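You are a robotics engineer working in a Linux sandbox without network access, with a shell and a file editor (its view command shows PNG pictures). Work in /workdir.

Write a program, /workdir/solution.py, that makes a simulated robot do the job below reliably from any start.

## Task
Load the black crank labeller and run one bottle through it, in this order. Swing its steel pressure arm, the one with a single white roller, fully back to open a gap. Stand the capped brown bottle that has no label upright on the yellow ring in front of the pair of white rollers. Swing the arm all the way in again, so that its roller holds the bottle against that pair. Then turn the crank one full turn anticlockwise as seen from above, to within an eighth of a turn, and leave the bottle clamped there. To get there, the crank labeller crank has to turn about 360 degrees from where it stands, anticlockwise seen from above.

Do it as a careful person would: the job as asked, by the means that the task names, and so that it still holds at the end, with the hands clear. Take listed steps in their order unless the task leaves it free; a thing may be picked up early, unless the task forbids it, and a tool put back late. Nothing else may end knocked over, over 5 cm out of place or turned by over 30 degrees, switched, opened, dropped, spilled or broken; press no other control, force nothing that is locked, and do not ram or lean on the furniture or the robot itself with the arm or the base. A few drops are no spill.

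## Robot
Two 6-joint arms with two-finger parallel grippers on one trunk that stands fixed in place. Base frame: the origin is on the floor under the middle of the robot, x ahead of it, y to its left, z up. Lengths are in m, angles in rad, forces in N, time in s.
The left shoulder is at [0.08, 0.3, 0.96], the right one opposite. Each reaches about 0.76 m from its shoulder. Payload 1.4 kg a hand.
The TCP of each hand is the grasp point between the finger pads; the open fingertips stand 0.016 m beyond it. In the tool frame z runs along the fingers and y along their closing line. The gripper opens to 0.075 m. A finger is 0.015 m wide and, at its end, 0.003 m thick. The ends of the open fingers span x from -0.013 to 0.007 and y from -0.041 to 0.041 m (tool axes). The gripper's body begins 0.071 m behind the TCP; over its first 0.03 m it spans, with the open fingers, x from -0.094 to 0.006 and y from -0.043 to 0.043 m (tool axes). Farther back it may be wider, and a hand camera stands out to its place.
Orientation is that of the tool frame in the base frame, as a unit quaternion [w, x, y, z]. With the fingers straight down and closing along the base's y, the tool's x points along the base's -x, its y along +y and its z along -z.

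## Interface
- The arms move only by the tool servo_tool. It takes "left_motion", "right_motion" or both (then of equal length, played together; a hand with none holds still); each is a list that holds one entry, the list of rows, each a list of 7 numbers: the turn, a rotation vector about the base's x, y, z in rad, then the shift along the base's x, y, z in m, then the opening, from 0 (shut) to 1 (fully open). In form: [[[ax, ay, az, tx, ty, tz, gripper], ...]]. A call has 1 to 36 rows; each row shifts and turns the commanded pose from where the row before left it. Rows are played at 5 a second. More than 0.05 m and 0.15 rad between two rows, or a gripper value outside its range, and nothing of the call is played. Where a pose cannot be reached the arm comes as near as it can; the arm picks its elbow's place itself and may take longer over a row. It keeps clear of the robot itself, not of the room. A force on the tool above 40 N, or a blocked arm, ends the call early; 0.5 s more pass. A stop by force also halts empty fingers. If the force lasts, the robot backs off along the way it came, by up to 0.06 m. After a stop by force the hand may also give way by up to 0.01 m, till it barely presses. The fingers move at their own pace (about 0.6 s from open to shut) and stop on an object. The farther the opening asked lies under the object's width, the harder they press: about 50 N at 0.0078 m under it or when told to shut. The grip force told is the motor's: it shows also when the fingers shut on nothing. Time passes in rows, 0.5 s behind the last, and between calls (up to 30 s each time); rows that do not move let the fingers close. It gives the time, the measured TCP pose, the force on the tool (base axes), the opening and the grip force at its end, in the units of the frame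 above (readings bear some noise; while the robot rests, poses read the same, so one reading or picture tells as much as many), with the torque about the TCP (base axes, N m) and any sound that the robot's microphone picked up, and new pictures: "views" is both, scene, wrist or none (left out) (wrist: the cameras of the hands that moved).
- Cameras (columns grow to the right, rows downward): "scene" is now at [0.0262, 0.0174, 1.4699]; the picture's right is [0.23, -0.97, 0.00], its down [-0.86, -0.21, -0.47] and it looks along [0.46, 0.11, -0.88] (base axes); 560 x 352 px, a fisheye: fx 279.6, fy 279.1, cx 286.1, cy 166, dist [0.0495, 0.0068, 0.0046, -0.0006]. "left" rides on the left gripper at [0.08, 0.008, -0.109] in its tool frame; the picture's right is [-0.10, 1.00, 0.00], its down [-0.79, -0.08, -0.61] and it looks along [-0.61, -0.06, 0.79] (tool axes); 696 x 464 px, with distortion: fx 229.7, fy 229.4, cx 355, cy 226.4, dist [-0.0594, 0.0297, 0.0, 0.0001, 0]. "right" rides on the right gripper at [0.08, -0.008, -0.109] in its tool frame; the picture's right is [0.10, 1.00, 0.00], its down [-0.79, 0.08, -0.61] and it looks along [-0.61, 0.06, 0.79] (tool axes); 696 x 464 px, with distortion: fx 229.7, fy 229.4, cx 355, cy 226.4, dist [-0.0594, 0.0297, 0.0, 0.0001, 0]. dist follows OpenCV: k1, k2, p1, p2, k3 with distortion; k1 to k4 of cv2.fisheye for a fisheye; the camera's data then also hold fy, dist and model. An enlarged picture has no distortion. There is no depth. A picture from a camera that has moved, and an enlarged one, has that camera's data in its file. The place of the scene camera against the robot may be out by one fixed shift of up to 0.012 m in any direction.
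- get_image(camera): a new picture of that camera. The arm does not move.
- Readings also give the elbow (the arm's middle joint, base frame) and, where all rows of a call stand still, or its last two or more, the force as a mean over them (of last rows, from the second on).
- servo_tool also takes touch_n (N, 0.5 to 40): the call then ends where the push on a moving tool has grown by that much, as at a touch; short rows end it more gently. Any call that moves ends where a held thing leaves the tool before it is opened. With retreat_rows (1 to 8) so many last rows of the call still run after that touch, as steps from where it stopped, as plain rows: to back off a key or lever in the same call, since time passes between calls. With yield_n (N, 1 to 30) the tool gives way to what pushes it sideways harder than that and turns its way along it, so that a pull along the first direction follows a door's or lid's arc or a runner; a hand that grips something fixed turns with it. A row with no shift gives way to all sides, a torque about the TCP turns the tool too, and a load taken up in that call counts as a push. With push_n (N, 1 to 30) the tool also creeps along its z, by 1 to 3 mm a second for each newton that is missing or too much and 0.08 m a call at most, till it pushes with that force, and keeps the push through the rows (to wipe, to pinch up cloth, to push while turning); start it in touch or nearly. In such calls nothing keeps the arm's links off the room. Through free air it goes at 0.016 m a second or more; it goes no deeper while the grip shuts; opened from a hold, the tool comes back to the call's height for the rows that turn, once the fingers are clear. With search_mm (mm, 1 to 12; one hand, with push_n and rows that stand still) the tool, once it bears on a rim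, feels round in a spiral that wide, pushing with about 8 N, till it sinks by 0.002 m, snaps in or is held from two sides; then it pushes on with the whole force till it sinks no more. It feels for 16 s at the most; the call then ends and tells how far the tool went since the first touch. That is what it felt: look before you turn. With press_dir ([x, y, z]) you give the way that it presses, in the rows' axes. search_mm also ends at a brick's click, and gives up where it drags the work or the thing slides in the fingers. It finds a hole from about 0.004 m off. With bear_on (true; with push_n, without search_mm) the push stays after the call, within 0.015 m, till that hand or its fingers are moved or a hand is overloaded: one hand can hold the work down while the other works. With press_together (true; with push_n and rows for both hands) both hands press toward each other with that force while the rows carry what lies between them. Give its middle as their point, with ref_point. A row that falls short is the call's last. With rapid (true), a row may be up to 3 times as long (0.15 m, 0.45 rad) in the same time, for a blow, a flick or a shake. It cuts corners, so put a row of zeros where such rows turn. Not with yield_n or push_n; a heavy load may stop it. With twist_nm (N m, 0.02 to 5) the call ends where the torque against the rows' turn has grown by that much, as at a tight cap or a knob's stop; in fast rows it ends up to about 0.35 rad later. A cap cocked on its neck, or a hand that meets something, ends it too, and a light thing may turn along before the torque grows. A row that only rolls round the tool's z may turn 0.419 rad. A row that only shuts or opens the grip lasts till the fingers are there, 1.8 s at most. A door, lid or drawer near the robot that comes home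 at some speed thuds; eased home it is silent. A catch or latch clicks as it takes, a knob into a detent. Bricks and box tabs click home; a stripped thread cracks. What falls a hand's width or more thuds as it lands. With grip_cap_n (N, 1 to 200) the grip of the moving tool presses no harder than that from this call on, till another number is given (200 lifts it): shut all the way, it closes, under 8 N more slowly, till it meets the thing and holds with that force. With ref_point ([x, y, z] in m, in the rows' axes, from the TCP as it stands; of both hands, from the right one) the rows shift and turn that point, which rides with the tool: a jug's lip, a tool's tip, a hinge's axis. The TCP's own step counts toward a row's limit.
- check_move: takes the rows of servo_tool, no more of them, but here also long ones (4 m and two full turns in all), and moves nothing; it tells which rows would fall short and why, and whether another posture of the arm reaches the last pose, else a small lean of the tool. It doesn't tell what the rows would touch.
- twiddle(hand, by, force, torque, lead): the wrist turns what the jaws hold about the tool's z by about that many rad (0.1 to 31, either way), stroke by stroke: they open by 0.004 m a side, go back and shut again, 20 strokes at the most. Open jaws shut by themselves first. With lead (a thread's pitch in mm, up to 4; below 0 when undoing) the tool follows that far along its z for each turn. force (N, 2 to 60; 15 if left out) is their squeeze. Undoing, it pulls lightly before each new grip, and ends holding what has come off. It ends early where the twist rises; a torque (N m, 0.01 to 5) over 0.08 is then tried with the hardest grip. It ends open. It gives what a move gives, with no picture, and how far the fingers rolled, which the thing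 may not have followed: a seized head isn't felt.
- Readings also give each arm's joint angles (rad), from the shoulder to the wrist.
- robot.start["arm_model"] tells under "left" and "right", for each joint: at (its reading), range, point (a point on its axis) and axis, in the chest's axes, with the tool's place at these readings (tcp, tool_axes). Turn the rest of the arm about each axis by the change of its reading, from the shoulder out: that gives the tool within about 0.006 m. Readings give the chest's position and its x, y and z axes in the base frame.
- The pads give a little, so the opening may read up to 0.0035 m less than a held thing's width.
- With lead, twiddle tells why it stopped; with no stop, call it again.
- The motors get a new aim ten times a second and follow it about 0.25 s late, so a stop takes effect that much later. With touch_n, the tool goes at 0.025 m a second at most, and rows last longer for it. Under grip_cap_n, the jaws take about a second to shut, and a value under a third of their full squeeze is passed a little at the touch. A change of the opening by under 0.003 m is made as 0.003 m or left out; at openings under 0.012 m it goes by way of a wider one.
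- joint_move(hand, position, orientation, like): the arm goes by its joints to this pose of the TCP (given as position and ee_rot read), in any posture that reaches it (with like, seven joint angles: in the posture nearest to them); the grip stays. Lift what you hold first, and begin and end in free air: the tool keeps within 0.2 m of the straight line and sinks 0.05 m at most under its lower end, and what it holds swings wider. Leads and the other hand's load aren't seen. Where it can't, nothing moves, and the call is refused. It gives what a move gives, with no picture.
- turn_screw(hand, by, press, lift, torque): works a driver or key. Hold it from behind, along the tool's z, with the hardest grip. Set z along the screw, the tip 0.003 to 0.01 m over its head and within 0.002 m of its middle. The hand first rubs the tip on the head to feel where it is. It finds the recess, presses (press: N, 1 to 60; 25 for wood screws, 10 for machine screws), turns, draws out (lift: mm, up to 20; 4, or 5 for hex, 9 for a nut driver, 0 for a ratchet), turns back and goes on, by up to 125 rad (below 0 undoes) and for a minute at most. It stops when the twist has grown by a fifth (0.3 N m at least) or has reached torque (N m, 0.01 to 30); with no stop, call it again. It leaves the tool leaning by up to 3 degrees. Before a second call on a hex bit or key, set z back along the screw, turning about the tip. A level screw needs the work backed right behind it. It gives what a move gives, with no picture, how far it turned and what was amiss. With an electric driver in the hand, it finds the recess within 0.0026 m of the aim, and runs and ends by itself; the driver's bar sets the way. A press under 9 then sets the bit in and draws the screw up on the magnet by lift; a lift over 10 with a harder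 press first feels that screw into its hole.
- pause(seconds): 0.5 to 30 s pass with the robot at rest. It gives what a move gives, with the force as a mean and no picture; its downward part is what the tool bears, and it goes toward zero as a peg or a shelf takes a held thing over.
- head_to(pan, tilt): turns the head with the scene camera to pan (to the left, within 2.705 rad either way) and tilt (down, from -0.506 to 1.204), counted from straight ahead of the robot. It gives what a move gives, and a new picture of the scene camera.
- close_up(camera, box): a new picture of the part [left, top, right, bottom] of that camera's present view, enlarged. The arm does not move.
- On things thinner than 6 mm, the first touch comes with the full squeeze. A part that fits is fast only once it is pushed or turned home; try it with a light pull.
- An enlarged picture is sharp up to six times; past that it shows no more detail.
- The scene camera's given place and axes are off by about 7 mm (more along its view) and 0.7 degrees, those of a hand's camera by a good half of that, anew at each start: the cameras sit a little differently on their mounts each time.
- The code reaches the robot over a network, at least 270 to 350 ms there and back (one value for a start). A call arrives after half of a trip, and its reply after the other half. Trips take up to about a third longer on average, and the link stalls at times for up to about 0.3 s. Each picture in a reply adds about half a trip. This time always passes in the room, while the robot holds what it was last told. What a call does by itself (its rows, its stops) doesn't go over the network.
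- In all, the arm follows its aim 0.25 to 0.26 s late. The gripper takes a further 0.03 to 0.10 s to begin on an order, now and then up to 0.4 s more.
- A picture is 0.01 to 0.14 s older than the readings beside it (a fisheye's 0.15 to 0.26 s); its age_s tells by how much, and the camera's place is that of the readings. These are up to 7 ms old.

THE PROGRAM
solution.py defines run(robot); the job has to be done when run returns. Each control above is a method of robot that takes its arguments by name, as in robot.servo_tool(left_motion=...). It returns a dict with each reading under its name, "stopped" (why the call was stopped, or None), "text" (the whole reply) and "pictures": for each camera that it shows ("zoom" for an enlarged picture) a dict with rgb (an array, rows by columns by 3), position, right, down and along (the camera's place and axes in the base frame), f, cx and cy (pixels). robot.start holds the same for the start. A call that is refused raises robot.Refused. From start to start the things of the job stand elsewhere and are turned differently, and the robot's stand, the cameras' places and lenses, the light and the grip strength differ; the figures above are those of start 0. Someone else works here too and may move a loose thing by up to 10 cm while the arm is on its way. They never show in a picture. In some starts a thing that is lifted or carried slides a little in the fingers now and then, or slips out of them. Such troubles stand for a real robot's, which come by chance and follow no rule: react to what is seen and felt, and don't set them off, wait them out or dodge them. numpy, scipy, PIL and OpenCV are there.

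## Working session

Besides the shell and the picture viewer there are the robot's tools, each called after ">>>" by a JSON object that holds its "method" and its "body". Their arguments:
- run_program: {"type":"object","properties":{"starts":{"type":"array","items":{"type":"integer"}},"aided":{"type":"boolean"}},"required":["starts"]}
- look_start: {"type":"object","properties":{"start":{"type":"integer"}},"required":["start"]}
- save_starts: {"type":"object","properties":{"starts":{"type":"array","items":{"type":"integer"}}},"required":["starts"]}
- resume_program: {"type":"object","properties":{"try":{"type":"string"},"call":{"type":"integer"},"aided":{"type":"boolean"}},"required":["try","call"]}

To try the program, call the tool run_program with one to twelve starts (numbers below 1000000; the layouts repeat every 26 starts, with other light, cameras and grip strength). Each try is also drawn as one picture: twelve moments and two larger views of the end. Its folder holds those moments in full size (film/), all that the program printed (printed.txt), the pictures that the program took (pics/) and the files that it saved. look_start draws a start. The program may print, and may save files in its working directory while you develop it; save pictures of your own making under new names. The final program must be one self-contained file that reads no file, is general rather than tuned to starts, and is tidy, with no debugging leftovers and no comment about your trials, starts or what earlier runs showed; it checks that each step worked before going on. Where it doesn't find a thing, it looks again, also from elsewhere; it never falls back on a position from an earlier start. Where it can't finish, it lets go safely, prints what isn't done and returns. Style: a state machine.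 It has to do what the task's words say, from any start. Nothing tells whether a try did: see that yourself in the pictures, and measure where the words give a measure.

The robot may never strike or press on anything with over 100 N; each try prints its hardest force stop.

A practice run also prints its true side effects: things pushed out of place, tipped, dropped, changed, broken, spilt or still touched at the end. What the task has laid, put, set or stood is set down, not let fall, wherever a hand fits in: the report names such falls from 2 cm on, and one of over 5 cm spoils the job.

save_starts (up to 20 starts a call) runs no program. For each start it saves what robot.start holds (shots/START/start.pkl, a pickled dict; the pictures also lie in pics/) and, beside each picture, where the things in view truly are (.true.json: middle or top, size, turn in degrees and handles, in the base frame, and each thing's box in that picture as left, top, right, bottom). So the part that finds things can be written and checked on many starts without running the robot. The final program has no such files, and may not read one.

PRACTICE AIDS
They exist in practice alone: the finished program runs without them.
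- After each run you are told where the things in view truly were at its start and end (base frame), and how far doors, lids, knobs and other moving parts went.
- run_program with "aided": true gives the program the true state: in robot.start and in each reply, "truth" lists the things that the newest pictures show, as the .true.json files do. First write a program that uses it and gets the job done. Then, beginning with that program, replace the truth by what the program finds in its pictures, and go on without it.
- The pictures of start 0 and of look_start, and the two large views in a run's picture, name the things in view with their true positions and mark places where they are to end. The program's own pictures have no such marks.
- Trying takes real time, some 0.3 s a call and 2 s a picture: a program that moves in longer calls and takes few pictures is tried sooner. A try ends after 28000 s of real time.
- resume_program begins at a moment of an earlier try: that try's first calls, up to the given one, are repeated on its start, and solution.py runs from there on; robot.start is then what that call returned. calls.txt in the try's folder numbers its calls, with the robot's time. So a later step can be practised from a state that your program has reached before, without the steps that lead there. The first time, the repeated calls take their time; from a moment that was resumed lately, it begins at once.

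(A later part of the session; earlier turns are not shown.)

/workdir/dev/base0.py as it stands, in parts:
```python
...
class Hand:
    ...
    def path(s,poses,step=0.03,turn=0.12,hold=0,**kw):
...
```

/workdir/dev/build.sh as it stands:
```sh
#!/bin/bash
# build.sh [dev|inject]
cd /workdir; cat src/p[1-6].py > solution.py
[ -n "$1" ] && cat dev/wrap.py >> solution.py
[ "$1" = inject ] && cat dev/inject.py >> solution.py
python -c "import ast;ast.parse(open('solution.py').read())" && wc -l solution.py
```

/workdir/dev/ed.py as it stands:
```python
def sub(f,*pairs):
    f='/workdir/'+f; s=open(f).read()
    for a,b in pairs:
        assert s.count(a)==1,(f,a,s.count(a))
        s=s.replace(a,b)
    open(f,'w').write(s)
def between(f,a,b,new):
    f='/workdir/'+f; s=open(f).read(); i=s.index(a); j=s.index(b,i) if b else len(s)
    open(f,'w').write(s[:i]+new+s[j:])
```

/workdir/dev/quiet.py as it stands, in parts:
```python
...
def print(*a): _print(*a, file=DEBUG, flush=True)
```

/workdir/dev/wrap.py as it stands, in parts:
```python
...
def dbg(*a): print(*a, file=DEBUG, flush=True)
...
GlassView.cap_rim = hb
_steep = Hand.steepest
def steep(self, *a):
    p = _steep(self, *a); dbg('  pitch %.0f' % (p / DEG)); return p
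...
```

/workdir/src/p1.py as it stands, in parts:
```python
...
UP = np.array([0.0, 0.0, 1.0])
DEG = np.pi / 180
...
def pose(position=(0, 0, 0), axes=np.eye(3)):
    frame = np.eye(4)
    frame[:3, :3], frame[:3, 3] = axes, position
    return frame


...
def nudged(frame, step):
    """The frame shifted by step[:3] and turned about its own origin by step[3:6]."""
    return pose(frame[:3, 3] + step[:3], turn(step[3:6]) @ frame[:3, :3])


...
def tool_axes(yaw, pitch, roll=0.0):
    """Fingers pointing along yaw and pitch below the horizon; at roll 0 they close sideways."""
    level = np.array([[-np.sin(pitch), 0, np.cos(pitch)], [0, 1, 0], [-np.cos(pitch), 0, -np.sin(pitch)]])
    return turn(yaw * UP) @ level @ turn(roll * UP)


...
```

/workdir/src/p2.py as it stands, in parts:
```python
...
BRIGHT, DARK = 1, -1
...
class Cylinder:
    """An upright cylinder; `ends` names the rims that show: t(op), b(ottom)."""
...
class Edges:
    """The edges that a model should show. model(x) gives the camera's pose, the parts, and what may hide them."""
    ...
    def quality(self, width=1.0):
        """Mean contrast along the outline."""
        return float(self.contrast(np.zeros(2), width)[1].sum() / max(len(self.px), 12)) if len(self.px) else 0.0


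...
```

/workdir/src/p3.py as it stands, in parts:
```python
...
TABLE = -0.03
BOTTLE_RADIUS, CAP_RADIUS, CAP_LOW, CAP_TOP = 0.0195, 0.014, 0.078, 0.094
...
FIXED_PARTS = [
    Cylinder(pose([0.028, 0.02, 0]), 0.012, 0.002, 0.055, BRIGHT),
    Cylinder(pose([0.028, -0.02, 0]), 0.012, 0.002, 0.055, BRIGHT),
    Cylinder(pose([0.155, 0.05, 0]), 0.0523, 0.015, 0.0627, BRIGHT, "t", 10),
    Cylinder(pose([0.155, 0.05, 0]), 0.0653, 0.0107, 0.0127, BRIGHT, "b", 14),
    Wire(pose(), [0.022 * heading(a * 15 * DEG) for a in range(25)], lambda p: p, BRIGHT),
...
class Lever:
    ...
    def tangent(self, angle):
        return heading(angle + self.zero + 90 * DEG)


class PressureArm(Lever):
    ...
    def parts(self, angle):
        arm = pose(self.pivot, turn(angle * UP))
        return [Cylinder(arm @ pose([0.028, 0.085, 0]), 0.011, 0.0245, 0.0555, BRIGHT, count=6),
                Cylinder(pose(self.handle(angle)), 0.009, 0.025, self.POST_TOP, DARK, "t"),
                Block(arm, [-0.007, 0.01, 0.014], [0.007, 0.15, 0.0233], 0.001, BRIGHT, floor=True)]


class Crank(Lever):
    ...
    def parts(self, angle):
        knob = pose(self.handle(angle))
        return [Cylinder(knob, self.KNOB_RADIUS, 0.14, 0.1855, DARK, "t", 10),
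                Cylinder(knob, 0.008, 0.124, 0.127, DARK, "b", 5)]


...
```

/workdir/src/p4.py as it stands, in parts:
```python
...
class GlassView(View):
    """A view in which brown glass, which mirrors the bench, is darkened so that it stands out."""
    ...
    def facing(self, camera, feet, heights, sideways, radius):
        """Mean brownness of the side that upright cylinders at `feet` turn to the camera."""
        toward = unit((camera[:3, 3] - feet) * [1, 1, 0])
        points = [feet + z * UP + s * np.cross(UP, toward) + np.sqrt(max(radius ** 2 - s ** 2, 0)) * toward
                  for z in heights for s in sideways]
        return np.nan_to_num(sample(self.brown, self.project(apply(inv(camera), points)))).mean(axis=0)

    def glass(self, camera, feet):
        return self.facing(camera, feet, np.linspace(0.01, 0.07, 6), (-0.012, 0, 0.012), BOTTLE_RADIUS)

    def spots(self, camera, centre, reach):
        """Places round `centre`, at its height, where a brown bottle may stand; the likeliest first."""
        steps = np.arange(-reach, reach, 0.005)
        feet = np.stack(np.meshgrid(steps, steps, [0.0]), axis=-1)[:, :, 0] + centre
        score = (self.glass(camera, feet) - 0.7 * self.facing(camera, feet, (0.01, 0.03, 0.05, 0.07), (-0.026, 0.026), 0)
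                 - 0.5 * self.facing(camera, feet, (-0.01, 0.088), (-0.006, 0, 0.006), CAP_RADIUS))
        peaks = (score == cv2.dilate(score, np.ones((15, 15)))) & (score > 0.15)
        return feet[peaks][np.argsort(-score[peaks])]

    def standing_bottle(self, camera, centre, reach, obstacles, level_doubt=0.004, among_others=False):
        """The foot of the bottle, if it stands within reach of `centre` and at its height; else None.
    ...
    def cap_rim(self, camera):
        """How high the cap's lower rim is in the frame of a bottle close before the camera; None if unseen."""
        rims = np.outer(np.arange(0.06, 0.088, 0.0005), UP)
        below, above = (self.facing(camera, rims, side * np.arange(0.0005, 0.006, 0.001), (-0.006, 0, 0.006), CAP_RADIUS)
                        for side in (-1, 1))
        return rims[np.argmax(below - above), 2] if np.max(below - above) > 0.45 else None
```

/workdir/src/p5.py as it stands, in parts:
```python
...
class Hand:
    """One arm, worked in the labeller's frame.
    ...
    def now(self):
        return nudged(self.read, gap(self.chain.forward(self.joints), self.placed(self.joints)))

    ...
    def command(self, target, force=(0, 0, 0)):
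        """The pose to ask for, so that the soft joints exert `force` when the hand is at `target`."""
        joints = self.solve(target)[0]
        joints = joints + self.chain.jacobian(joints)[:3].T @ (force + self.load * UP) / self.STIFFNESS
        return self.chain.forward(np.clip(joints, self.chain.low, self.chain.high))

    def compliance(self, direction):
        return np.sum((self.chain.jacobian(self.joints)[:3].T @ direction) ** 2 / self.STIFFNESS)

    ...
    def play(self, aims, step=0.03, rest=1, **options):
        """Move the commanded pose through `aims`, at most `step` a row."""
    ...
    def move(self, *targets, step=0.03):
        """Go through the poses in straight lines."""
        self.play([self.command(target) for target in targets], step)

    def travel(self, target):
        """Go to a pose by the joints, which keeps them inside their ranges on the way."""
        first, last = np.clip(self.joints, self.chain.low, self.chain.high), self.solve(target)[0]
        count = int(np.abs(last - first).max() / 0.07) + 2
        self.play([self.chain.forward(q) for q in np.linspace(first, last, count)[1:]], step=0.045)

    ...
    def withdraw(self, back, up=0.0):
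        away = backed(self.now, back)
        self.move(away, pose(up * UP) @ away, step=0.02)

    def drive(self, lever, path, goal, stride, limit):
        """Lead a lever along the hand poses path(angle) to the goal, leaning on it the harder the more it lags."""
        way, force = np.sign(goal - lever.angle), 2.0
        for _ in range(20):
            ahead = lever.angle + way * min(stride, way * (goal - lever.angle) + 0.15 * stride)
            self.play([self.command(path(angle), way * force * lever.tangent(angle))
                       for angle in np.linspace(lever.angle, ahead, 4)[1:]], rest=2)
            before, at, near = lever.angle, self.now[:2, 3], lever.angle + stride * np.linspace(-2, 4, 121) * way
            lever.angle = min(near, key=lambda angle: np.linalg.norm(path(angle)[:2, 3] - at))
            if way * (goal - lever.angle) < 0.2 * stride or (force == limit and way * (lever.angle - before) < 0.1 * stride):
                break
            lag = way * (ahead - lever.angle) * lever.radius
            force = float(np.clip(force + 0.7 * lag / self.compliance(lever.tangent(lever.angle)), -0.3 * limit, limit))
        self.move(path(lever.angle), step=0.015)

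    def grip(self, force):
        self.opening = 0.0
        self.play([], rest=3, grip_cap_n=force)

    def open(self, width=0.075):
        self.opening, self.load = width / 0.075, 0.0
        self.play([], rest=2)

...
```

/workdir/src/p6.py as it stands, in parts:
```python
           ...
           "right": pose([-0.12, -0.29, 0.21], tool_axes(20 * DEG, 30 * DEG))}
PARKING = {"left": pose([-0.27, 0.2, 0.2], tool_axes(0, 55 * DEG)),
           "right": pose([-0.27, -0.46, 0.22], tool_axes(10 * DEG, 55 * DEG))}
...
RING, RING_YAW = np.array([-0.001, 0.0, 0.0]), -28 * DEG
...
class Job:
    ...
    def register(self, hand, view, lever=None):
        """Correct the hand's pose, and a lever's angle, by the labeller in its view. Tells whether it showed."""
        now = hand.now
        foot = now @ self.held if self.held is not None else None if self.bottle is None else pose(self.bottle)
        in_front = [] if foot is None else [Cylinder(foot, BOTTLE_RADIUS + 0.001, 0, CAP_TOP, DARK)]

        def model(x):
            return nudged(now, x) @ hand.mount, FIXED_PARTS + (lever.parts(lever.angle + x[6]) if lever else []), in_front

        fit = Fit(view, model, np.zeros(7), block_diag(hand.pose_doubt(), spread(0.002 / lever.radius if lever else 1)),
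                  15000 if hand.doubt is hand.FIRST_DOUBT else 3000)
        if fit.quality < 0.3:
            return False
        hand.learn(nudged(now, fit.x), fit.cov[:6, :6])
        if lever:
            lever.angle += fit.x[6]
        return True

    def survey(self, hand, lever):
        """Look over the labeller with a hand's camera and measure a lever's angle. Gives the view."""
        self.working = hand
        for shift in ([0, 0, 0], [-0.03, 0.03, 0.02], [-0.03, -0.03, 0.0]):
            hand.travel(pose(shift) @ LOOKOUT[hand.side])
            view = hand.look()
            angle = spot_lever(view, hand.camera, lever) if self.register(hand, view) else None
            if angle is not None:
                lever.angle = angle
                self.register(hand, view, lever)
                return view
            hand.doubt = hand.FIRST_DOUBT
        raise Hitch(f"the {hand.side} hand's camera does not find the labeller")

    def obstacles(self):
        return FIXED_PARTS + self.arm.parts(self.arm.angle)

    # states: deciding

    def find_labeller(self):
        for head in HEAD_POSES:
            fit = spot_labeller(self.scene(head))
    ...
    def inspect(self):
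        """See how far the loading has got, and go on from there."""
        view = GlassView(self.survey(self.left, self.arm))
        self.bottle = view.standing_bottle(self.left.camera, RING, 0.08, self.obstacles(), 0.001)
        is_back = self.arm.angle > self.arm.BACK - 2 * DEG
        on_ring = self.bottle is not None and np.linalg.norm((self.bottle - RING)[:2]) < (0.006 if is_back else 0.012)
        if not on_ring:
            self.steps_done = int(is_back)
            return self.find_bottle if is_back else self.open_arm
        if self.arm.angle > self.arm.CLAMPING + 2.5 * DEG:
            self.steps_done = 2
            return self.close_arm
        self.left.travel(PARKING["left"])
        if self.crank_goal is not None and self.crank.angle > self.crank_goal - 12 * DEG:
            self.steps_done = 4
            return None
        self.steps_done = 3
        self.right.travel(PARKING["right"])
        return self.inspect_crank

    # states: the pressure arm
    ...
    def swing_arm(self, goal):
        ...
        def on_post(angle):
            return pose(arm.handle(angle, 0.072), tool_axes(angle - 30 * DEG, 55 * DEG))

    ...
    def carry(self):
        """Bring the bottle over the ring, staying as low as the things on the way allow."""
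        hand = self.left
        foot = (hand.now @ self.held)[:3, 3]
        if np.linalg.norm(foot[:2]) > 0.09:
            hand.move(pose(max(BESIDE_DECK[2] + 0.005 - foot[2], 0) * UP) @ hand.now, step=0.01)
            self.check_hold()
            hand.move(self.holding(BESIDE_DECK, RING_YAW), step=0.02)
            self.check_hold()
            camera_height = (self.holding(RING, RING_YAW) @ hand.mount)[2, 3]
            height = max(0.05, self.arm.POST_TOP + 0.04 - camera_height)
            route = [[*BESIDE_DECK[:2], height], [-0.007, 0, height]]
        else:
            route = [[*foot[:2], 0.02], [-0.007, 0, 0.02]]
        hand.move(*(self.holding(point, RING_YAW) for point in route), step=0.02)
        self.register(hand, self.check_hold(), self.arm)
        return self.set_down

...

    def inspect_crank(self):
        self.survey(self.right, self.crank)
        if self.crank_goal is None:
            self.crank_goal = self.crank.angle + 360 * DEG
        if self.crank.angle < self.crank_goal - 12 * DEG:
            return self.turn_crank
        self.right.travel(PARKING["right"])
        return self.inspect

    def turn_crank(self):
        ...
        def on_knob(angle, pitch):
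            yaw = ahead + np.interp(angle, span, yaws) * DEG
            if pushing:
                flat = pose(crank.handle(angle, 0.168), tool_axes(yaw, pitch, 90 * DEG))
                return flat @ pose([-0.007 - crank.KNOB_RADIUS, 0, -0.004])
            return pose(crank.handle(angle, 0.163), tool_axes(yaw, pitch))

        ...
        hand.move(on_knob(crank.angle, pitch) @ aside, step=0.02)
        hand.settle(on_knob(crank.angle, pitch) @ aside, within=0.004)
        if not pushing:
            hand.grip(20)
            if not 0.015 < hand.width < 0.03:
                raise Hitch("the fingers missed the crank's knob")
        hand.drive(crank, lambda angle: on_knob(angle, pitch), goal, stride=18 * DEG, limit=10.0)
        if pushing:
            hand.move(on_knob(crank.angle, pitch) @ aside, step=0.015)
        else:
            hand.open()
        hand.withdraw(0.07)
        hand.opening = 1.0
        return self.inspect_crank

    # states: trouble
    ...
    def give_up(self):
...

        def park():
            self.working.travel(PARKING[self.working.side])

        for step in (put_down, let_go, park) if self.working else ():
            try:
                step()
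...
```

```bash
cd /workdir && cp -r src dev/src_run018 && python - <<'E'
import sys; sys.path.insert(0,'dev')
from ed import *
sub('src/p4.py',
('''        score = (self.glass(camera, feet) - 0.7 * self.facing(camera, feet, (0.01, 0.03, 0.05, 0.07), (-0.026, 0.026), 0)
                 - 0.5 * self.facing(camera, feet, (-0.01, 0.088), (-0.006, 0, 0.006), CAP_RADIUS))
''','''        beside = self.facing(camera, feet, (0.01, 0.03, 0.05, 0.07), (-0.026, 0.026), 0)
        beyond_ends = self.facing(camera, feet, (-0.01, 0.088), (-0.006, 0, 0.006), CAP_RADIUS)
        score = self.glass(camera, feet) - 0.7 * beside - 0.5 * beyond_ends
'''),
('''        rims = np.outer(np.arange(0.06, 0.088, 0.0005), UP)
        below, above = (self.facing(camera, rims, side * np.arange(0.0005, 0.006, 0.001), (-0.006, 0, 0.006), CAP_RADIUS)
                        for side in (-1, 1))
''','''        rims, band = np.outer(np.arange(0.06, 0.088, 0.0005), UP), np.arange(0.0005, 0.006, 0.001)
        below, above = (self.facing(camera, rims, side * band, (-0.006, 0, 0.006), CAP_RADIUS) for side in (-1, 1))
'''))
between('src/p5.py','    def drive(','    def grip(','''    def drive(self, lever, path, goal, stride, limit):
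        """Lead a lever along the hand poses path(angle) to the goal, leaning on it the harder the more it lags."""
        way, force = np.sign(goal - lever.angle), 2.0
        for _ in range(20):
            before = lever.angle
            ahead = before + way * min(stride, way * (goal - before) + 0.15 * stride)
            self.play([self.command(path(angle), way * force * lever.tangent(angle))
                       for angle in np.linspace(before, ahead, 4)[1:]], rest=2)
            at, near = self.now[:2, 3], before + way * stride * np.linspace(-2, 5, 141)
            lever.angle = min(near, key=lambda angle: np.linalg.norm(path(angle)[:2, 3] - at))
            stuck = force == limit and way * (lever.angle - before) < 0.1 * stride
            if stuck or way * (goal - lever.angle) < 0.2 * stride:
                break
            lag = way * (ahead - lever.angle) * lever.radius
            force = np.clip(force + 0.7 * lag / self.compliance(lever.tangent(lever.angle)), -0.3 * limit, limit)
        self.move(path(lever.angle), step=0.015)

''')
sub('src/p6.py',
('''        def model(x):
            return nudged(now, x) @ hand.mount, FIXED_PARTS + (lever.parts(lever.angle + x[6]) if lever else []), in_front
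''','''        def model(x):
            moving = lever.parts(lever.angle + x[6]) if lever else []
            return nudged(now, x) @ hand.mount, FIXED_PARTS + moving, in_front
'''),
('''        foot = now @ self.held if self.held is not None else None if self.bottle is None else pose(self.bottle)
        in_front = [] if foot is None else [Cylinder(foot, BOTTLE_RADIUS + 0.001, 0, CAP_TOP, DARK)]
''','''        in_front = []
        if self.held is not None or self.bottle is not None:
            foot = pose(self.bottle) if self.held is None else now @ self.held
            in_front = [Cylinder(foot, BOTTLE_RADIUS + 0.001, 0, CAP_TOP, DARK)]
'''),
('''    def survey(self, hand, lever):
        """Look over the labeller with a hand's camera and measure a lever's angle. Gives the view."""
        self.working = hand
        for shift in ([0, 0, 0], [-0.03, 0.03, 0.02], [-0.03, -0.03, 0.0]):
''','''    def survey(self, hand, lever, shifts=LOOKOUT_SHIFTS):
        """Look over the labeller with a hand's camera and measure a lever's angle. Gives the view."""
        self.working = hand
        for shift in shifts:
'''),
('''PARKING = {''','''LOOKOUT_SHIFTS = [(0, 0, 0), (-0.02, 0.04, 0.02), (-0.01, -0.04, 0.0)]
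PARKING = {'''),
('''        return FIXED_PARTS + self.arm.parts(self.arm.angle)
''','''        return FIXED_PARTS + self.arm.parts(self.arm.angle)

    def park(self, hand):
        self.working = hand
        hand.travel(PARKING[hand.side])
'''),
('''        view = GlassView(self.survey(self.left, self.arm))
        self.bottle = view.standing_bottle(self.left.camera, RING, 0.08, self.obstacles(), 0.001)
        is_back = self.arm.angle > self.arm.BACK - 2 * DEG
        on_ring = self.bottle is not None and np.linalg.norm((self.bottle - RING)[:2]) < (0.006 if is_back else 0.012)
        if not on_ring:
''','''        expected = self.bottle is not None and self.bottle[2] > TABLE / 2
        for first in range(len(LOOKOUT_SHIFTS) if expected else 1):
            view = GlassView(self.survey(self.left, self.arm, LOOKOUT_SHIFTS[first:]))
            self.bottle = view.standing_bottle(self.left.camera, RING, 0.08, self.obstacles(), 0.001)
            if self.bottle is not None:
                break
        is_back = self.arm.angle > self.arm.BACK - 2 * DEG
        if self.bottle is None or np.linalg.norm((self.bottle - RING)[:2]) > (0.006 if is_back else 0.012):
'''),
('''        self.left.travel(PARKING["left"])
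        if self.crank_goal is not None and self.crank.angle > self.crank_goal - 12 * DEG:
            self.steps_done = 4
            return None
        self.steps_done = 3
        self.right.travel(PARKING["right"])
        return self.inspect_crank
''','''        self.steps_done = 4 if self.crank_turned() else 3
        self.park(self.left)
        if self.crank_turned():
            return None
        self.park(self.right)
        return self.inspect_crank
'''),
('tool_axes(angle - 30 * DEG, 55 * DEG)','tool_axes(angle - 20 * DEG, 40 * DEG)'),
('''            self.left.travel(PARKING["left"])
        print(''','''            self.park(self.left)
        print('''),
('height = max(0.05, self.arm','height = max(0.045, self.arm'),
('''    def inspect_crank(self):
''','''    def crank_turned(self):
        return self.crank_goal is not None and self.crank.angle > self.crank_goal - 12 * DEG

    def inspect_crank(self):
'''),
('''        if self.crank.angle < self.crank_goal - 12 * DEG:
            return self.turn_crank
        self.right.travel(PARKING["right"])
''','''        if not self.crank_turned():
            return self.turn_crank
        self.park(self.right)
'''),
('''            hand.move(on_knob(crank.angle, pitch) @ aside, step=0.015)
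        else:
            hand.open()
        hand.withdraw(0.07)
        hand.opening = 1.0
''','''            hand.move(on_knob(crank.angle, pitch) @ aside, step=0.015)
            hand.withdraw(0.07)
            hand.open()
        else:
            hand.open()
            hand.withdraw(0.07)
'''),
('''        def park():
            self.working.travel(PARKING[self.working.side])

        for step in (put_down, let_go, park) if self.working else ():
''','''        def park():
            self.park(self.working)

        for step in (put_down, let_go, park) if self.working else ():
'''))
E
dev/build.sh dev; awk 'length>120{print FILENAME": "FNR": "length}' src/*.py; sed -n 1,135p src/p6.py
```

```text
1136 solution.py


# ---------------------------------------------------------------- the job

LOOKOUT = {"left": pose([-0.2, 0.03, 0.19], tool_axes(-20 * DEG, 45 * DEG)),
           "right": pose([-0.12, -0.29, 0.21], tool_axes(20 * DEG, 30 * DEG))}
LOOKOUT_SHIFTS = [(0, 0, 0), (-0.02, 0.04, 0.02), (-0.01, -0.04, 0.0)]
PARKING = {"left": pose([-0.27, 0.2, 0.2], tool_axes(0, 55 * DEG)),
           "right": pose([-0.27, -0.46, 0.22], tool_axes(10 * DEG, 55 * DEG))}
HEAD_POSES = [(0.0, 0.8), (-0.4, 0.85), (0.4, 0.85), (0.0, 1.05), (0.0, 0.55)]

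RING, RING_YAW = np.array([-0.001, 0.0, 0.0]), -28 * DEG
BENCH = np.array([-0.1, -0.1, TABLE])
BESIDE_DECK = np.array([-0.115, -0.11, TABLE + 0.022])
CAP_GRIP, BOTTLE_WEIGHT = 0.0885, 1.5

# Strokes on the crank, in degrees from the direction in which the right arm reaches for it: the crank's
# angle at start and end, the hand's yaw at start and end, and whether the hand pushes instead of gripping.
# On the far side it has to lie on its side and push, or its camera would meet the gearbox.
STROKES = [(-182, -117, -28, 20, False), (-117, -58, -18, 15, False), (-58, 56, -20, 20, True),
           (56, 110, -16, 26, False), (110, 178, -28, 26, False)]


class Job:
    """The state machine. Each state is a method that gives the next state, or None when the work ends."""

    def __init__(self, robot):
        self.robot = robot
        self.labeller = self.left = self.right = self.working = None
        self.arm, self.crank = PressureArm(), Crank()
        self.crank_goal = None
        self.bottle = None  # the place of its foot while it stands
        self.held = None  # its frame in the tool frame while it is held
        self.to_do = ["swing the pressure arm back", "stand the bottle on the ring",
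                      "swing the pressure arm in", "turn the crank"]
        self.steps_done = 0
        self.visits = Counter()

    def run(self):
        limits = {self.inspect: 30, self.inspect_crank: 20, self.turn_crank: 14, self.pick: 10, self.recover: 10}
        state = self.find_labeller
        while state:
            self.visits[state] += 1
            if self.visits[state] > limits.get(state, 6):
                state = self.give_up
            try:
                state = state()
            except (Hitch, self.robot.Refused) as hitch:
                print("Hitch:", hitch)
                state = self.recover
        left_over = self.to_do[self.steps_done:]
        print("Not done: " + "; ".join(left_over) if left_over else "Done: the bottle is clamped and the crank turned.")

    # looking

    def scene(self, head):
        return View(self.robot.head_to(pan=head[0], tilt=head[1])["pictures"]["scene"])

    def register(self, hand, view, lever=None):
        """Correct the hand's pose, and a lever's angle, by the labeller in its view. Tells whether it showed."""
        now = hand.now
        in_front = []
        if self.held is not None or self.bottle is not None:
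            foot = pose(self.bottle) if self.held is None else now @ self.held
            in_front = [Cylinder(foot, BOTTLE_RADIUS + 0.001, 0, CAP_TOP, DARK)]

        def model(x):
            moving = lever.parts(lever.angle + x[6]) if lever else []
            return nudged(now, x) @ hand.mount, FIXED_PARTS + moving, in_front

        fit = Fit(view, model, np.zeros(7), block_diag(hand.pose_doubt(), spread(0.002 / lever.radius if lever else 1)),
                  15000 if hand.doubt is hand.FIRST_DOUBT else 3000)
        if fit.quality < 0.3:
            return False
        hand.learn(nudged(now, fit.x), fit.cov[:6, :6])
        if lever:
            lever.angle += fit.x[6]
        return True

    def survey(self, hand, lever, shifts=LOOKOUT_SHIFTS):
        """Look over the labeller with a hand's camera and measure a lever's angle. Gives the view."""
        self.working = hand
        for shift in shifts:
            hand.travel(pose(shift) @ LOOKOUT[hand.side])
            view = hand.look()
            angle = spot_lever(view, hand.camera, lever) if self.register(hand, view) else None
            if angle is not None:
                lever.angle = angle
                self.register(hand, view, lever)
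                return view
            hand.doubt = hand.FIRST_DOUBT
        raise Hitch(f"the {hand.side} hand's camera does not find the labeller")

    def obstacles(self):
        return FIXED_PARTS + self.arm.parts(self.arm.angle)

    def park(self, hand):
        self.working = hand
        hand.travel(PARKING[hand.side])

    # states: deciding

    def find_labeller(self):
        for head in HEAD_POSES:
            fit = spot_labeller(self.scene(head))
            if fit.quality > 0.35:
                self.labeller = labeller_frame(fit.x)
                self.left, self.right = (Hand(self.robot, side, self.labeller) for side in ("left", "right"))
                return self.inspect
        print("The labeller is nowhere to be seen.")
        return None

    def inspect(self):
        """See how far the loading has got, and go on from there."""
        expected = self.bottle is not None and self.bottle[2] > TABLE / 2
        for first in range(len(LOOKOUT_SHIFTS) if expected else 1):
            view = GlassView(self.survey(self.left, self.arm, LOOKOUT_SHIFTS[first:]))
            self.bottle = view.standing_bottle(self.left.camera, RING, 0.08, self.obstacles(), 0.001)
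            if self.bottle is not None:
                break
        is_back = self.arm.angle > self.arm.BACK - 2 * DEG
        if self.bottle is None or np.linalg.norm((self.bottle - RING)[:2]) > (0.006 if is_back else 0.012):
            self.steps_done = int(is_back)
            return self.find_bottle if is_back else self.open_arm
        if self.arm.angle > self.arm.CLAMPING + 2.5 * DEG:
            self.steps_done = 2
            return self.close_arm
        self.steps_done = 4 if self.crank_turned() else 3
        self.park(self.left)
        if self.crank_turned():
            return None
        self.park(self.right)
        return self.inspect_crank

    # states: the pressure arm
```

```bash
cd /workdir && python - <<'E'
import sys; sys.path.insert(0,'dev')
from ed import *
sub('dev/wrap.py',('''_steep = Hand.steepest
''','''_sl = spot_lever
def spot_lever(view, camera, lever):
    r = _sl(view, camera, lever)
    if isinstance(lever, Crank) and r is not None:
        A = r + np.arange(-180, 180, 2) * DEG; S = np.array([Edges(view, lambda a: (camera, lever.parts(a), FIXED_PARTS), a).quality(1.5) for a in A]); far = np.abs(A - r) > 25 * DEG
        dbg('  LEVER at %.0f believed %.0f score %.2f other %.2f at %+.0f' % (r / DEG, (lever.angle or 0) / DEG, S[90], S[far].max(), (A[far][S[far].argmax()] - r) / DEG))
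    return r
_steep = Hand.steepest
'''))
E
dev/build.sh dev
```

```text
1143 solution.py
```

>>> {"method": "run_program", "body": {"starts": [13,25,7001,54321,98765,456789]}}

```text
start 13: the program ran to its end; ended at 351 s after 170 calls; force stops 0; side effects: none; picture: runs/020_start13/film.png
truly, at the start (base frame, m): crank labeller pressure arm middle [0.571, 0.183, 0.965], turned to 50.0 degrees (shut 0.0, open 50.0); unlabelled full bottle middle [0.414, -0.133, 0.945], turned -42.0 degrees; labeller cradle top [0.62, 0.16, 0.93], turned -90.0 degrees; crank labeller crank middle [0.66, -0.043, 1.067], turned to 0.0 degrees (shut 0.0, open 360.0); open amber bottle middle [0.4, 0.449, 0.945], turned 0.0 degrees; bottle cap middle [0.4, -0.7, 0.986], turned 0.0 degrees; ginger syrup bottle middle [0.4, -0.7, 0.945], turned 0.0 degrees; unshrunk neck band middle [0.49, -0.64, 0.912], turned 0.0 degrees; crank labeller pressure roller middle [0.598, 0.16, 0.97], turned to -0.0 degrees (shut 0.0, open 360.0); bottle cap middle [0.4, -0.78, 0.986], turned 0.0 degrees; mint syrup bottle middle [0.4, -0.78, 0.945], turned 0.0 degrees; crank labeller left drive roller middle [0.648, 0.18, 0.958], turned to 0.0 degrees (shut 0.0, open 360.0); unshrunk neck band middle [0.498, -0.704, 0.912], turned 0.0 degrees; unshrunk neck band middle [0.539, -0.647, 0.912], turned 0.0 degrees; bottle cap middle [0.414, -0.133, 0.986], turned -42.0 degrees; crank labeller right drive roller middle [0.648, 0.14, 0.958], turned to 0.0 degrees (shut 0.0, open 360.0)
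truly, at the end (base frame, m): crank labeller pressure arm middle [0.566, 0.183, 0.965], turned to 47.6 degrees (shut 0.0, open 50.0); unlabelled full bottle middle [0.624, 0.16, 0.976], turned 57.0 degrees; labeller cradle top [0.62, 0.16, 0.93], turned -90.0 degrees; crank labeller crank middle [0.656, -0.042, 1.067], turned to 354.4 degrees (shut 0.0, open 360.0); open amber bottle middle [0.4, 0.449, 0.945], turned 0.0 degrees; shrink oven door middle [0.658, -0.355, 1.039], turned to 0.0 degrees (shut 0.0, open 120.0); crank labeller pressure roller middle [0.594, 0.161, 0.97], turned to 506.3 degrees (shut 0.0, open 360.0); bottle cap middle [0.624, 0.16, 1.016], turned 57.0 degrees; shrink oven heat dial middle [0.658, -0.525, 1.078], turned to -0.0 degrees (shut 0.0, open 120.0); crank labeller left drive roller middle [0.648, 0.18, 0.958], turned to 480.3 degrees (shut 0.0, open 360.0); shrink oven run button middle [0.667, -0.505, 1.0], slid to -0.0 (shut 0.0, open 0.004); crank labeller right drive roller middle [0.648, 0.14, 0.958], turned to 480.0 degrees (shut 0.0, open 360.0); air rinser power switch middle [0.717, 0.515, 1.03], turned to 0.0 degrees (shut 0.0, open 90.0); open amber bottle middle [0.4, 0.719, 0.945], turned 0.0 degrees; bottle cap middle [0.4, -0.7, 0.986], turned 0.0 degrees; unshrunk neck band middle [0.49, -0.64, 0.912], turned 0.0 degrees
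truly, parts that move: crank labeller pressure arm turns from 0 (shut) to 50 (open) degrees: 50 at the start, -0 to 50 on the way, 47.6 at the end; crank labeller crank turns from 0 (shut) to 360 (open) degrees: 0 at the start, 0 to 354.5 on the way, 354.4 at the end; crank labeller pressure roller turns from 0 (shut) to 360 (open) degrees: -0 at the start, -0 to 506.3 on the way, 506.3 at the end; crank labeller left drive roller turns from 0 (shut) to 360 (open) degrees: 0 at the start, -1.5 to 481.7 on the way, 480.3 at the end; crank labeller right drive roller turns from 0 (shut) to 360 (open) degrees: 0 at the start, -2.3 to 480.5 on the way, 480 at the end; crank labeller label reel turns from 0 (shut) to 360 (open) degrees: 0 at the start, 0 to 104.9 on the way, 104.9 at the end; air rinser power switch turns from 0 (shut) to 90 (open) degrees: 0 at the start, 0 to 0 on the way, 0 at the end; air rinser rinse button slides from 0 (shut) to 4 (open) mm: -0 at the start, -0 to -0 on the way, -0 at the end
Done: the bottle is clamped and the crank turned.

start 25: the program ran to its end; ended at 393 s after 194 calls; force stops 0; side effects: none; picture: runs/020_start25/film.png
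truly, at the start (base frame, m): crank labeller pressure arm middle [0.571, 0.133, 0.965], turned to 50.0 degrees (shut 0.0, open 50.0); unlabelled full bottle middle [0.396, -0.183, 0.945], turned 158.0 degrees; labeller cradle top [0.62, 0.11, 0.93], turned -90.0 degrees; crank labeller crank middle [0.66, -0.093, 1.067], turned to 0.0 degrees (shut 0.0, open 360.0); open amber bottle middle [0.4, 0.38, 0.945], turned 0.0 degrees; bottle cap middle [0.396, -0.183, 0.986], turned 158.0 degrees; bottle cap middle [0.4, -0.75, 0.986], turned 0.0 degrees; ginger syrup bottle middle [0.4, -0.75, 0.945], turned 0.0 degrees; crank labeller pressure roller middle [0.598, 0.11, 0.97], turned to -0.0 degrees (shut 0.0, open 360.0); open amber bottle middle [0.4, 0.65, 0.945], turned 0.0 degrees; crank labeller left drive roller middle [0.648, 0.13, 0.958], turned to 0.0 degrees (shut 0.0, open 360.0); unshrunk neck band middle [0.539, -0.697, 0.912], turned 0.0 degrees; bottle cap middle [0.4, -0.83, 0.986], turned 0.0 degrees; crank labeller right drive roller middle [0.648, 0.09, 0.958], turned to 0.0 degrees (shut 0.0, open 360.0); unshrunk neck band middle [0.498, -0.754, 0.912], turned 0.0 degrees; mint syrup bottle middle [0.4, -0.83, 0.945], turned 0.0 degrees
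truly, at the end (base frame, m): crank labeller pressure arm middle [0.566, 0.133, 0.965], turned to 47.6 degrees (shut 0.0, open 50.0); unlabelled full bottle middle [0.624, 0.11, 0.976], turned -103.0 degrees; labeller cradle top [0.62, 0.11, 0.93], turned -90.0 degrees; crank labeller crank middle [0.658, -0.092, 1.067], turned to 356.6 degrees (shut 0.0, open 360.0); open amber bottle middle [0.4, 0.38, 0.945], turned 0.0 degrees; shrink oven door middle [0.658, -0.405, 1.039], turned to 0.0 degrees (shut 0.0, open 120.0); crank labeller pressure roller middle [0.594, 0.111, 0.97], turned to 532.8 degrees (shut 0.0, open 360.0); bottle cap middle [0.624, 0.11, 1.016], turned -103.0 degrees; crank labeller left drive roller middle [0.648, 0.13, 0.958], turned to 478.6 degrees (shut 0.0, open 360.0); shrink oven heat dial middle [0.658, -0.575, 1.078], turned to -0.0 degrees (shut 0.0, open 120.0); open amber bottle middle [0.4, 0.65, 0.945], turned 0.0 degrees; shrink oven run button middle [0.667, -0.555, 1.0], slid to -0.0 (shut 0.0, open 0.004); crank labeller right drive roller middle [0.648, 0.09, 0.958], turned to 478.1 degrees (shut 0.0, open 360.0); air rinser power switch middle [0.717, 0.465, 1.03], turned to 0.0 degrees (shut 0.0, open 90.0); bottle cap middle [0.4, -0.75, 0.986], turned 0.0 degrees; unshrunk neck band middle [0.49, -0.69, 0.912], turned 0.0 degrees
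truly, parts that move: crank labeller pressure arm turns from 0 (shut) to 50 (open) degrees: 50 at the start, -0 to 50 on the way, 47.6 at the end; crank labeller crank turns from 0 (shut) to 360 (open) degrees: 0 at the start, 0 to 356.6 on the way, 356.6 at the end; crank labeller pressure roller turns from 0 (shut) to 360 (open) degrees: -0 at the start, -0 to 532.8 on the way, 532.8 at the end; crank labeller left drive roller turns from 0 (shut) to 360 (open) degrees: 0 at the start, -2.2 to 478.6 on the way, 478.6 at the end; crank labeller right drive roller turns from 0 (shut) to 360 (open) degrees: 0 at the start, -5.8 to 478.1 on the way, 478.1 at the end; crank labeller label reel turns from 0 (shut) to 360 (open) degrees: 0 at the start, 0 to 105.9 on the way, 105.9 at the end; air rinser power switch turns from 0 (shut) to 90 (open) degrees: 0 at the start, 0 to 0 on the way, 0 at the end; air rinser rinse button slides from 0 (shut) to 4 (open) mm: -0 at the start, -0 to -0 on the way, -0 at the end
Hitch: the left hand stopped: stopped in row 5 (left hand): the held thing left the tool; the commanded pose is now the measured one
Hitch: the bottle has slipped from the fingers
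Done: the bottle is clamped and the crank turned.

start 7001: the program ran to its end; ended at 328 s after 156 calls; force stops 0; side effects: none; picture: runs/020_start7001/film.png
truly, at the start (base frame, m): crank labeller pressure arm middle [0.571, 0.183, 0.965], turned to 50.0 degrees (shut 0.0, open 50.0); unlabelled full bottle middle [0.414, -0.133, 0.945], turned 5.0 degrees; labeller cradle top [0.62, 0.16, 0.93], turned -90.0 degrees; crank labeller crank middle [0.66, -0.043, 1.067], turned to 0.0 degrees (shut 0.0, open 360.0); open amber bottle middle [0.413, 0.43, 0.945], turned 0.0 degrees; bottle cap middle [0.4, -0.7, 0.986], turned 0.0 degrees; ginger syrup bottle middle [0.4, -0.7, 0.945], turned 0.0 degrees; unshrunk neck band middle [0.49, -0.64, 0.912], turned 0.0 degrees; crank labeller pressure roller middle [0.598, 0.16, 0.97], turned to -0.0 degrees (shut 0.0, open 360.0); bottle cap middle [0.4, -0.78, 0.986], turned 0.0 degrees; mint syrup bottle middle [0.4, -0.78, 0.945], turned 0.0 degrees; crank labeller left drive roller middle [0.648, 0.18, 0.958], turned to 0.0 degrees (shut 0.0, open 360.0); unshrunk neck band middle [0.539, -0.647, 0.912], turned 0.0 degrees; unshrunk neck band middle [0.498, -0.704, 0.912], turned 0.0 degrees; bottle cap middle [0.414, -0.133, 0.986], turned 5.0 degrees; crank labeller right drive roller middle [0.648, 0.14, 0.958], turned to 0.0 degrees (shut 0.0, open 360.0)
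truly, at the end (base frame, m): crank labeller pressure arm middle [0.566, 0.183, 0.965], turned to 47.6 degrees (shut 0.0, open 50.0); unlabelled full bottle middle [0.624, 0.16, 0.976], turned 78.0 degrees; labeller cradle top [0.62, 0.16, 0.93], turned -90.0 degrees; crank labeller crank middle [0.659, -0.043, 1.067], turned to 358.6 degrees (shut 0.0, open 360.0); open amber bottle middle [0.413, 0.43, 0.945], turned 0.0 degrees; shrink oven door middle [0.658, -0.355, 1.039], turned to 0.0 degrees (shut 0.0, open 120.0); crank labeller pressure roller middle [0.594, 0.161, 0.97], turned to 571.8 degrees (shut 0.0, open 360.0); bottle cap middle [0.624, 0.16, 1.016], turned 78.0 degrees; crank labeller left drive roller middle [0.648, 0.18, 0.958], turned to 487.1 degrees (shut 0.0, open 360.0); shrink oven heat dial middle [0.658, -0.525, 1.078], turned to -0.0 degrees (shut 0.0, open 120.0); open amber bottle middle [0.413, 0.7, 0.945], turned 0.0 degrees; crank labeller right drive roller middle [0.648, 0.14, 0.958], turned to 485.8 degrees (shut 0.0, open 360.0); shrink oven run button middle [0.667, -0.505, 1.0], slid to -0.0 (shut 0.0, open 0.004); air rinser power switch middle [0.717, 0.515, 1.03], turned to 0.0 degrees (shut 0.0, open 90.0); bottle cap middle [0.4, -0.7, 0.986], turned 0.0 degrees; air rinser rinse button middle [0.727, 0.515, 0.96], slid to -0.0 (shut 0.0, open 0.004)
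truly, parts that move: crank labeller pressure arm turns from 0 (shut) to 50 (open) degrees: 50 at the start, -0 to 50 on the way, 47.6 at the end; crank labeller crank turns from 0 (shut) to 360 (open) degrees: 0 at the start, 0 to 358.6 on the way, 358.6 at the end; crank labeller pressure roller turns from 0 (shut) to 360 (open) degrees: -0 at the start, -0 to 572.4 on the way, 571.8 at the end; crank labeller left drive roller turns from 0 (shut) to 360 (open) degrees: 0 at the start, 0 to 487.2 on the way, 487.1 at the end; crank labeller right drive roller turns from 0 (shut) to 360 (open) degrees: 0 at the start, -1.1 to 485.8 on the way, 485.8 at the end; crank labeller label reel turns from 0 (shut) to 360 (open) degrees: 0 at the start, 0 to 105.6 on the way, 105.6 at the end; air rinser power switch turns from 0 (shut) to 90 (open) degrees: 0 at the start, 0 to 0 on the way, 0 at the end; air rinser rinse button slides from 0 (shut) to 4 (open) mm: -0 at the start, -0 to -0 on the way, -0 at the end
Done: the bottle is clamped and the crank turned.

start 54321: the program ran to its end; ended at 357 s after 170 calls; force stops 0; side effects: none; picture: runs/020_start54321/film.png
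truly, at the start (base frame, m): crank labeller pressure arm middle [0.571, 0.183, 0.965], turned to 50.0 degrees (shut 0.0, open 50.0); unlabelled full bottle middle [0.414, -0.133, 0.945], turned 5.0 degrees; labeller cradle top [0.62, 0.16, 0.93], turned -90.0 degrees; crank labeller crank middle [0.66, -0.043, 1.067], turned to 0.0 degrees (shut 0.0, open 360.0); open amber bottle middle [0.413, 0.43, 0.945], turned 0.0 degrees; bottle cap middle [0.4, -0.7, 0.986], turned 0.0 degrees; ginger syrup bottle middle [0.4, -0.7, 0.945], turned 0.0 degrees; unshrunk neck band middle [0.49, -0.64, 0.912], turned 0.0 degrees; crank labeller pressure roller middle [0.598, 0.16, 0.97], turned to -0.0 degrees (shut 0.0, open 360.0); bottle cap middle [0.4, -0.78, 0.986], turned 0.0 degrees; mint syrup bottle middle [0.4, -0.78, 0.945], turned 0.0 degrees; crank labeller left drive roller middle [0.648, 0.18, 0.958], turned to 0.0 degrees (shut 0.0, open 360.0); unshrunk neck band middle [0.539, -0.647, 0.912], turned 0.0 degrees; unshrunk neck band middle [0.498, -0.704, 0.912], turned 0.0 degrees; bottle cap middle [0.414, -0.133, 0.986], turned 5.0 degrees; crank labeller right drive roller middle [0.648, 0.14, 0.958], turned to 0.0 degrees (shut 0.0, open 360.0)
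truly, at the end (base frame, m): crank labeller pressure arm middle [0.566, 0.183, 0.965], turned to 47.6 degrees (shut 0.0, open 50.0); unlabelled full bottle middle [0.624, 0.16, 0.976], turned 98.0 degrees; labeller cradle top [0.62, 0.16, 0.93], turned -90.0 degrees; crank labeller crank middle [0.657, -0.042, 1.067], turned to 355.1 degrees (shut 0.0, open 360.0); open amber bottle middle [0.413, 0.43, 0.945], turned 0.0 degrees; shrink oven door middle [0.658, -0.355, 1.039], turned to 0.0 degrees (shut 0.0, open 120.0); crank labeller pressure roller middle [0.594, 0.161, 0.97], turned to 521.8 degrees (shut 0.0, open 360.0); bottle cap middle [0.624, 0.16, 1.016], turned 98.0 degrees; crank labeller left drive roller middle [0.648, 0.18, 0.958], turned to 476.0 degrees (shut 0.0, open 360.0); shrink oven heat dial middle [0.658, -0.525, 1.078], turned to 0.0 degrees (shut 0.0, open 120.0); open amber bottle middle [0.413, 0.7, 0.945], turned 0.0 degrees; crank labeller right drive roller middle [0.648, 0.14, 0.958], turned to 475.6 degrees (shut 0.0, open 360.0); shrink oven run button middle [0.667, -0.505, 1.0], slid to -0.0 (shut 0.0, open 0.004); air rinser power switch middle [0.717, 0.515, 1.03], turned to 0.0 degrees (shut 0.0, open 90.0); bottle cap middle [0.4, -0.7, 0.986], turned 0.0 degrees; air rinser rinse button middle [0.727, 0.515, 0.96], slid to -0.0 (shut 0.0, open 0.004)
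truly, parts that move: crank labeller pressure arm turns from 0 (shut) to 50 (open) degrees: 50 at the start, -0 to 50 on the way, 47.6 at the end; crank labeller crank turns from 0 (shut) to 360 (open) degrees: 0 at the start, 0 to 355.1 on the way, 355.1 at the end; crank labeller pressure roller turns from 0 (shut) to 360 (open) degrees: -0 at the start, -0 to 523.2 on the way, 521.8 at the end; crank labeller left drive roller turns from 0 (shut) to 360 (open) degrees: 0 at the start, -2.8 to 476 on the way, 476 at the end; crank labeller right drive roller turns from 0 (shut) to 360 (open) degrees: 0 at the start, -5.7 to 475.6 on the way, 475.6 at the end; crank labeller label reel turns from 0 (shut) to 360 (open) degrees: 0 at the start, 0 to 103.8 on the way, 103.8 at the end; air rinser power switch turns from 0 (shut) to 90 (open) degrees: 0 at the start, 0 to 0 on the way, 0 at the end; air rinser rinse button slides from 0 (shut) to 4 (open) mm: -0 at the start, -0 to -0 on the way, -0 at the end
Done: the bottle is clamped and the crank turned.

start 98765: the program ran to its end; ended at 326 s after 155 calls; force stops 0; side effects: none; picture: runs/020_start98765/film.png
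truly, at the start (base frame, m): crank labeller pressure arm middle [0.571, 0.183, 0.965], turned to 50.0 degrees (shut 0.0, open 50.0); unlabelled full bottle middle [0.388, -0.104, 0.945], turned -113.0 degrees; labeller cradle top [0.62, 0.16, 0.93], turned -90.0 degrees; crank labeller crank middle [0.66, -0.043, 1.067], turned to 0.0 degrees (shut 0.0, open 360.0); open amber bottle middle [0.388, 0.43, 0.945], turned 0.0 degrees; bottle cap middle [0.4, -0.7, 0.986], turned 0.0 degrees; ginger syrup bottle middle [0.4, -0.7, 0.945], turned 0.0 degrees; crank labeller pressure roller middle [0.598, 0.16, 0.97], turned to -0.0 degrees (shut 0.0, open 360.0); unshrunk neck band middle [0.49, -0.64, 0.912], turned 0.0 degrees; bottle cap middle [0.4, -0.78, 0.986], turned 0.0 degrees; mint syrup bottle middle [0.4, -0.78, 0.945], turned 0.0 degrees; crank labeller left drive roller middle [0.648, 0.18, 0.958], turned to 0.0 degrees (shut 0.0, open 360.0); unshrunk neck band middle [0.539, -0.647, 0.912], turned 0.0 degrees; unshrunk neck band middle [0.498, -0.704, 0.912], turned 0.0 degrees; crank labeller right drive roller middle [0.648, 0.14, 0.958], turned to 0.0 degrees (shut 0.0, open 360.0); bottle cap middle [0.388, -0.104, 0.986], turned -113.0 degrees
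truly, at the end (base frame, m): crank labeller pressure arm middle [0.566, 0.183, 0.965], turned to 47.4 degrees (shut 0.0, open 50.0); unlabelled full bottle middle [0.624, 0.16, 0.976], turned -31.0 degrees; labeller cradle top [0.62, 0.16, 0.93], turned -90.0 degrees; crank labeller crank middle [0.659, -0.043, 1.067], turned to 357.8 degrees (shut 0.0, open 360.0); open amber bottle middle [0.388, 0.43, 0.945], turned 0.0 degrees; shrink oven door middle [0.658, -0.355, 1.039], turned to 0.0 degrees (shut 0.0, open 120.0); crank labeller pressure roller middle [0.594, 0.161, 0.97], turned to 541.0 degrees (shut 0.0, open 360.0); bottle cap middle [0.624, 0.16, 1.016], turned -31.0 degrees; crank labeller left drive roller middle [0.648, 0.18, 0.958], turned to 486.1 degrees (shut 0.0, open 360.0); shrink oven heat dial middle [0.658, -0.525, 1.078], turned to 0.0 degrees (shut 0.0, open 120.0); open amber bottle middle [0.388, 0.7, 0.945], turned 0.0 degrees; crank labeller right drive roller middle [0.648, 0.14, 0.958], turned to 484.5 degrees (shut 0.0, open 360.0); air rinser power switch middle [0.717, 0.515, 1.03], turned to 0.0 degrees (shut 0.0, open 90.0); shrink oven run button middle [0.667, -0.505, 1.0], slid to -0.0 (shut 0.0, open 0.004); bottle cap middle [0.4, -0.7, 0.986], turned 0.0 degrees; air rinser rinse button middle [0.727, 0.515, 0.96], slid to -0.0 (shut 0.0, open 0.004)
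truly, parts that move: crank labeller pressure arm turns from 0 (shut) to 50 (open) degrees: 50 at the start, -0 to 50 on the way, 47.4 at the end; crank labeller crank turns from 0 (shut) to 360 (open) degrees: 0 at the start, 0 to 357.8 on the way, 357.8 at the end; crank labeller pressure roller turns from 0 (shut) to 360 (open) degrees: -0 at the start, -0 to 541 on the way, 541 at the end; crank labeller left drive roller turns from 0 (shut) to 360 (open) degrees: 0 at the start, -1.5 to 486.7 on the way, 486.1 at the end; crank labeller right drive roller turns from 0 (shut) to 360 (open) degrees: 0 at the start, -1.6 to 486.2 on the way, 484.5 at the end; crank labeller label reel turns from 0 (shut) to 360 (open) degrees: 0 at the start, 0 to 105 on the way, 105 at the end; air rinser power switch turns from 0 (shut) to 90 (open) degrees: 0 at the start, 0 to 0 on the way, 0 at the end; air rinser rinse button slides from 0 (shut) to 4 (open) mm: -0 at the start, -0 to -0 on the way, -0 at the end
Done: the bottle is clamped and the crank turned.

start 456789: the program ran to its end; ended at 336 s after 158 calls; force stops 0; side effects: none; picture: runs/020_start456789/film.png
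truly, at the start (base frame, m): crank labeller pressure arm middle [0.571, 0.183, 0.965], turned to 50.0 degrees (shut 0.0, open 50.0); unlabelled full bottle middle [0.401, -0.124, 0.945], turned 105.0 degrees; labeller cradle top [0.62, 0.16, 0.93], turned -90.0 degrees; crank labeller crank middle [0.66, -0.043, 1.067], turned to 0.0 degrees (shut 0.0, open 360.0); open amber bottle middle [0.382, 0.43, 0.945], turned 0.0 degrees; bottle cap middle [0.4, -0.7, 0.986], turned 0.0 degrees; ginger syrup bottle middle [0.4, -0.7, 0.945], turned 0.0 degrees; crank labeller pressure roller middle [0.598, 0.16, 0.97], turned to -0.0 degrees (shut 0.0, open 360.0); unshrunk neck band middle [0.49, -0.64, 0.912], turned 0.0 degrees; bottle cap middle [0.4, -0.78, 0.986], turned 0.0 degrees; crank labeller left drive roller middle [0.648, 0.18, 0.958], turned to 0.0 degrees (shut 0.0, open 360.0); bottle cap middle [0.401, -0.124, 0.986], turned 105.0 degrees; mint syrup bottle middle [0.4, -0.78, 0.945], turned 0.0 degrees; unshrunk neck band middle [0.539, -0.647, 0.912], turned 0.0 degrees; unshrunk neck band middle [0.498, -0.704, 0.912], turned 0.0 degrees; crank labeller right drive roller middle [0.648, 0.14, 0.958], turned to 0.0 degrees (shut 0.0, open 360.0)
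truly, at the end (base frame, m): crank labeller pressure arm middle [0.566, 0.183, 0.965], turned to 47.5 degrees (shut 0.0, open 50.0); unlabelled full bottle middle [0.624, 0.16, 0.976], turned -167.0 degrees; labeller cradle top [0.62, 0.16, 0.93], turned -90.0 degrees; crank labeller crank middle [0.659, -0.043, 1.067], turned to 358.0 degrees (shut 0.0, open 360.0); open amber bottle middle [0.382, 0.43, 0.945], turned 0.0 degrees; shrink oven door middle [0.658, -0.355, 1.039], turned to 0.0 degrees (shut 0.0, open 120.0); crank labeller pressure roller middle [0.594, 0.161, 0.97], turned to 529.6 degrees (shut 0.0, open 360.0); bottle cap middle [0.624, 0.16, 1.016], turned -167.0 degrees; crank labeller left drive roller middle [0.648, 0.18, 0.958], turned to 483.0 degrees (shut 0.0, open 360.0); shrink oven heat dial middle [0.658, -0.525, 1.078], turned to -0.0 degrees (shut 0.0, open 120.0); open amber bottle middle [0.382, 0.7, 0.945], turned 0.0 degrees; crank labeller right drive roller middle [0.648, 0.14, 0.958], turned to 482.6 degrees (shut 0.0, open 360.0); shrink oven run button middle [0.667, -0.505, 1.0], slid to -0.0 (shut 0.0, open 0.004); air rinser power switch middle [0.717, 0.515, 1.03], turned to 0.0 degrees (shut 0.0, open 90.0); bottle cap middle [0.4, -0.7, 0.986], turned 0.0 degrees; unshrunk neck band middle [0.49, -0.64, 0.912], turned 0.0 degrees
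truly, parts that move: crank labeller pressure arm turns from 0 (shut) to 50 (open) degrees: 50 at the start, -0 to 50 on the way, 47.5 at the end; crank labeller crank turns from 0 (shut) to 360 (open) degrees: 0 at the start, 0 to 358 on the way, 358 at the end; crank labeller pressure roller turns from 0 (shut) to 360 (open) degrees: -0 at the start, -0 to 529.6 on the way, 529.6 at the end; crank labeller left drive roller turns from 0 (shut) to 360 (open) degrees: 0 at the start, 0 to 483 on the way, 483 at the end; crank labeller right drive roller turns from 0 (shut) to 360 (open) degrees: 0 at the start, 0 to 482.6 on the way, 482.6 at the end; crank labeller label reel turns from 0 (shut) to 360 (open) degrees: 0 at the start, 0 to 105.8 on the way, 105.8 at the end; air rinser power switch turns from 0 (shut) to 90 (open) degrees: 0 at the start, 0 to 0 on the way, 0 at the end; air rinser rinse button slides from 0 (shut) to 4 (open) mm: -0 at the start, -0 to -0 on the way, -0 at the end
Done: the bottle is clamped and the crank turned.
```

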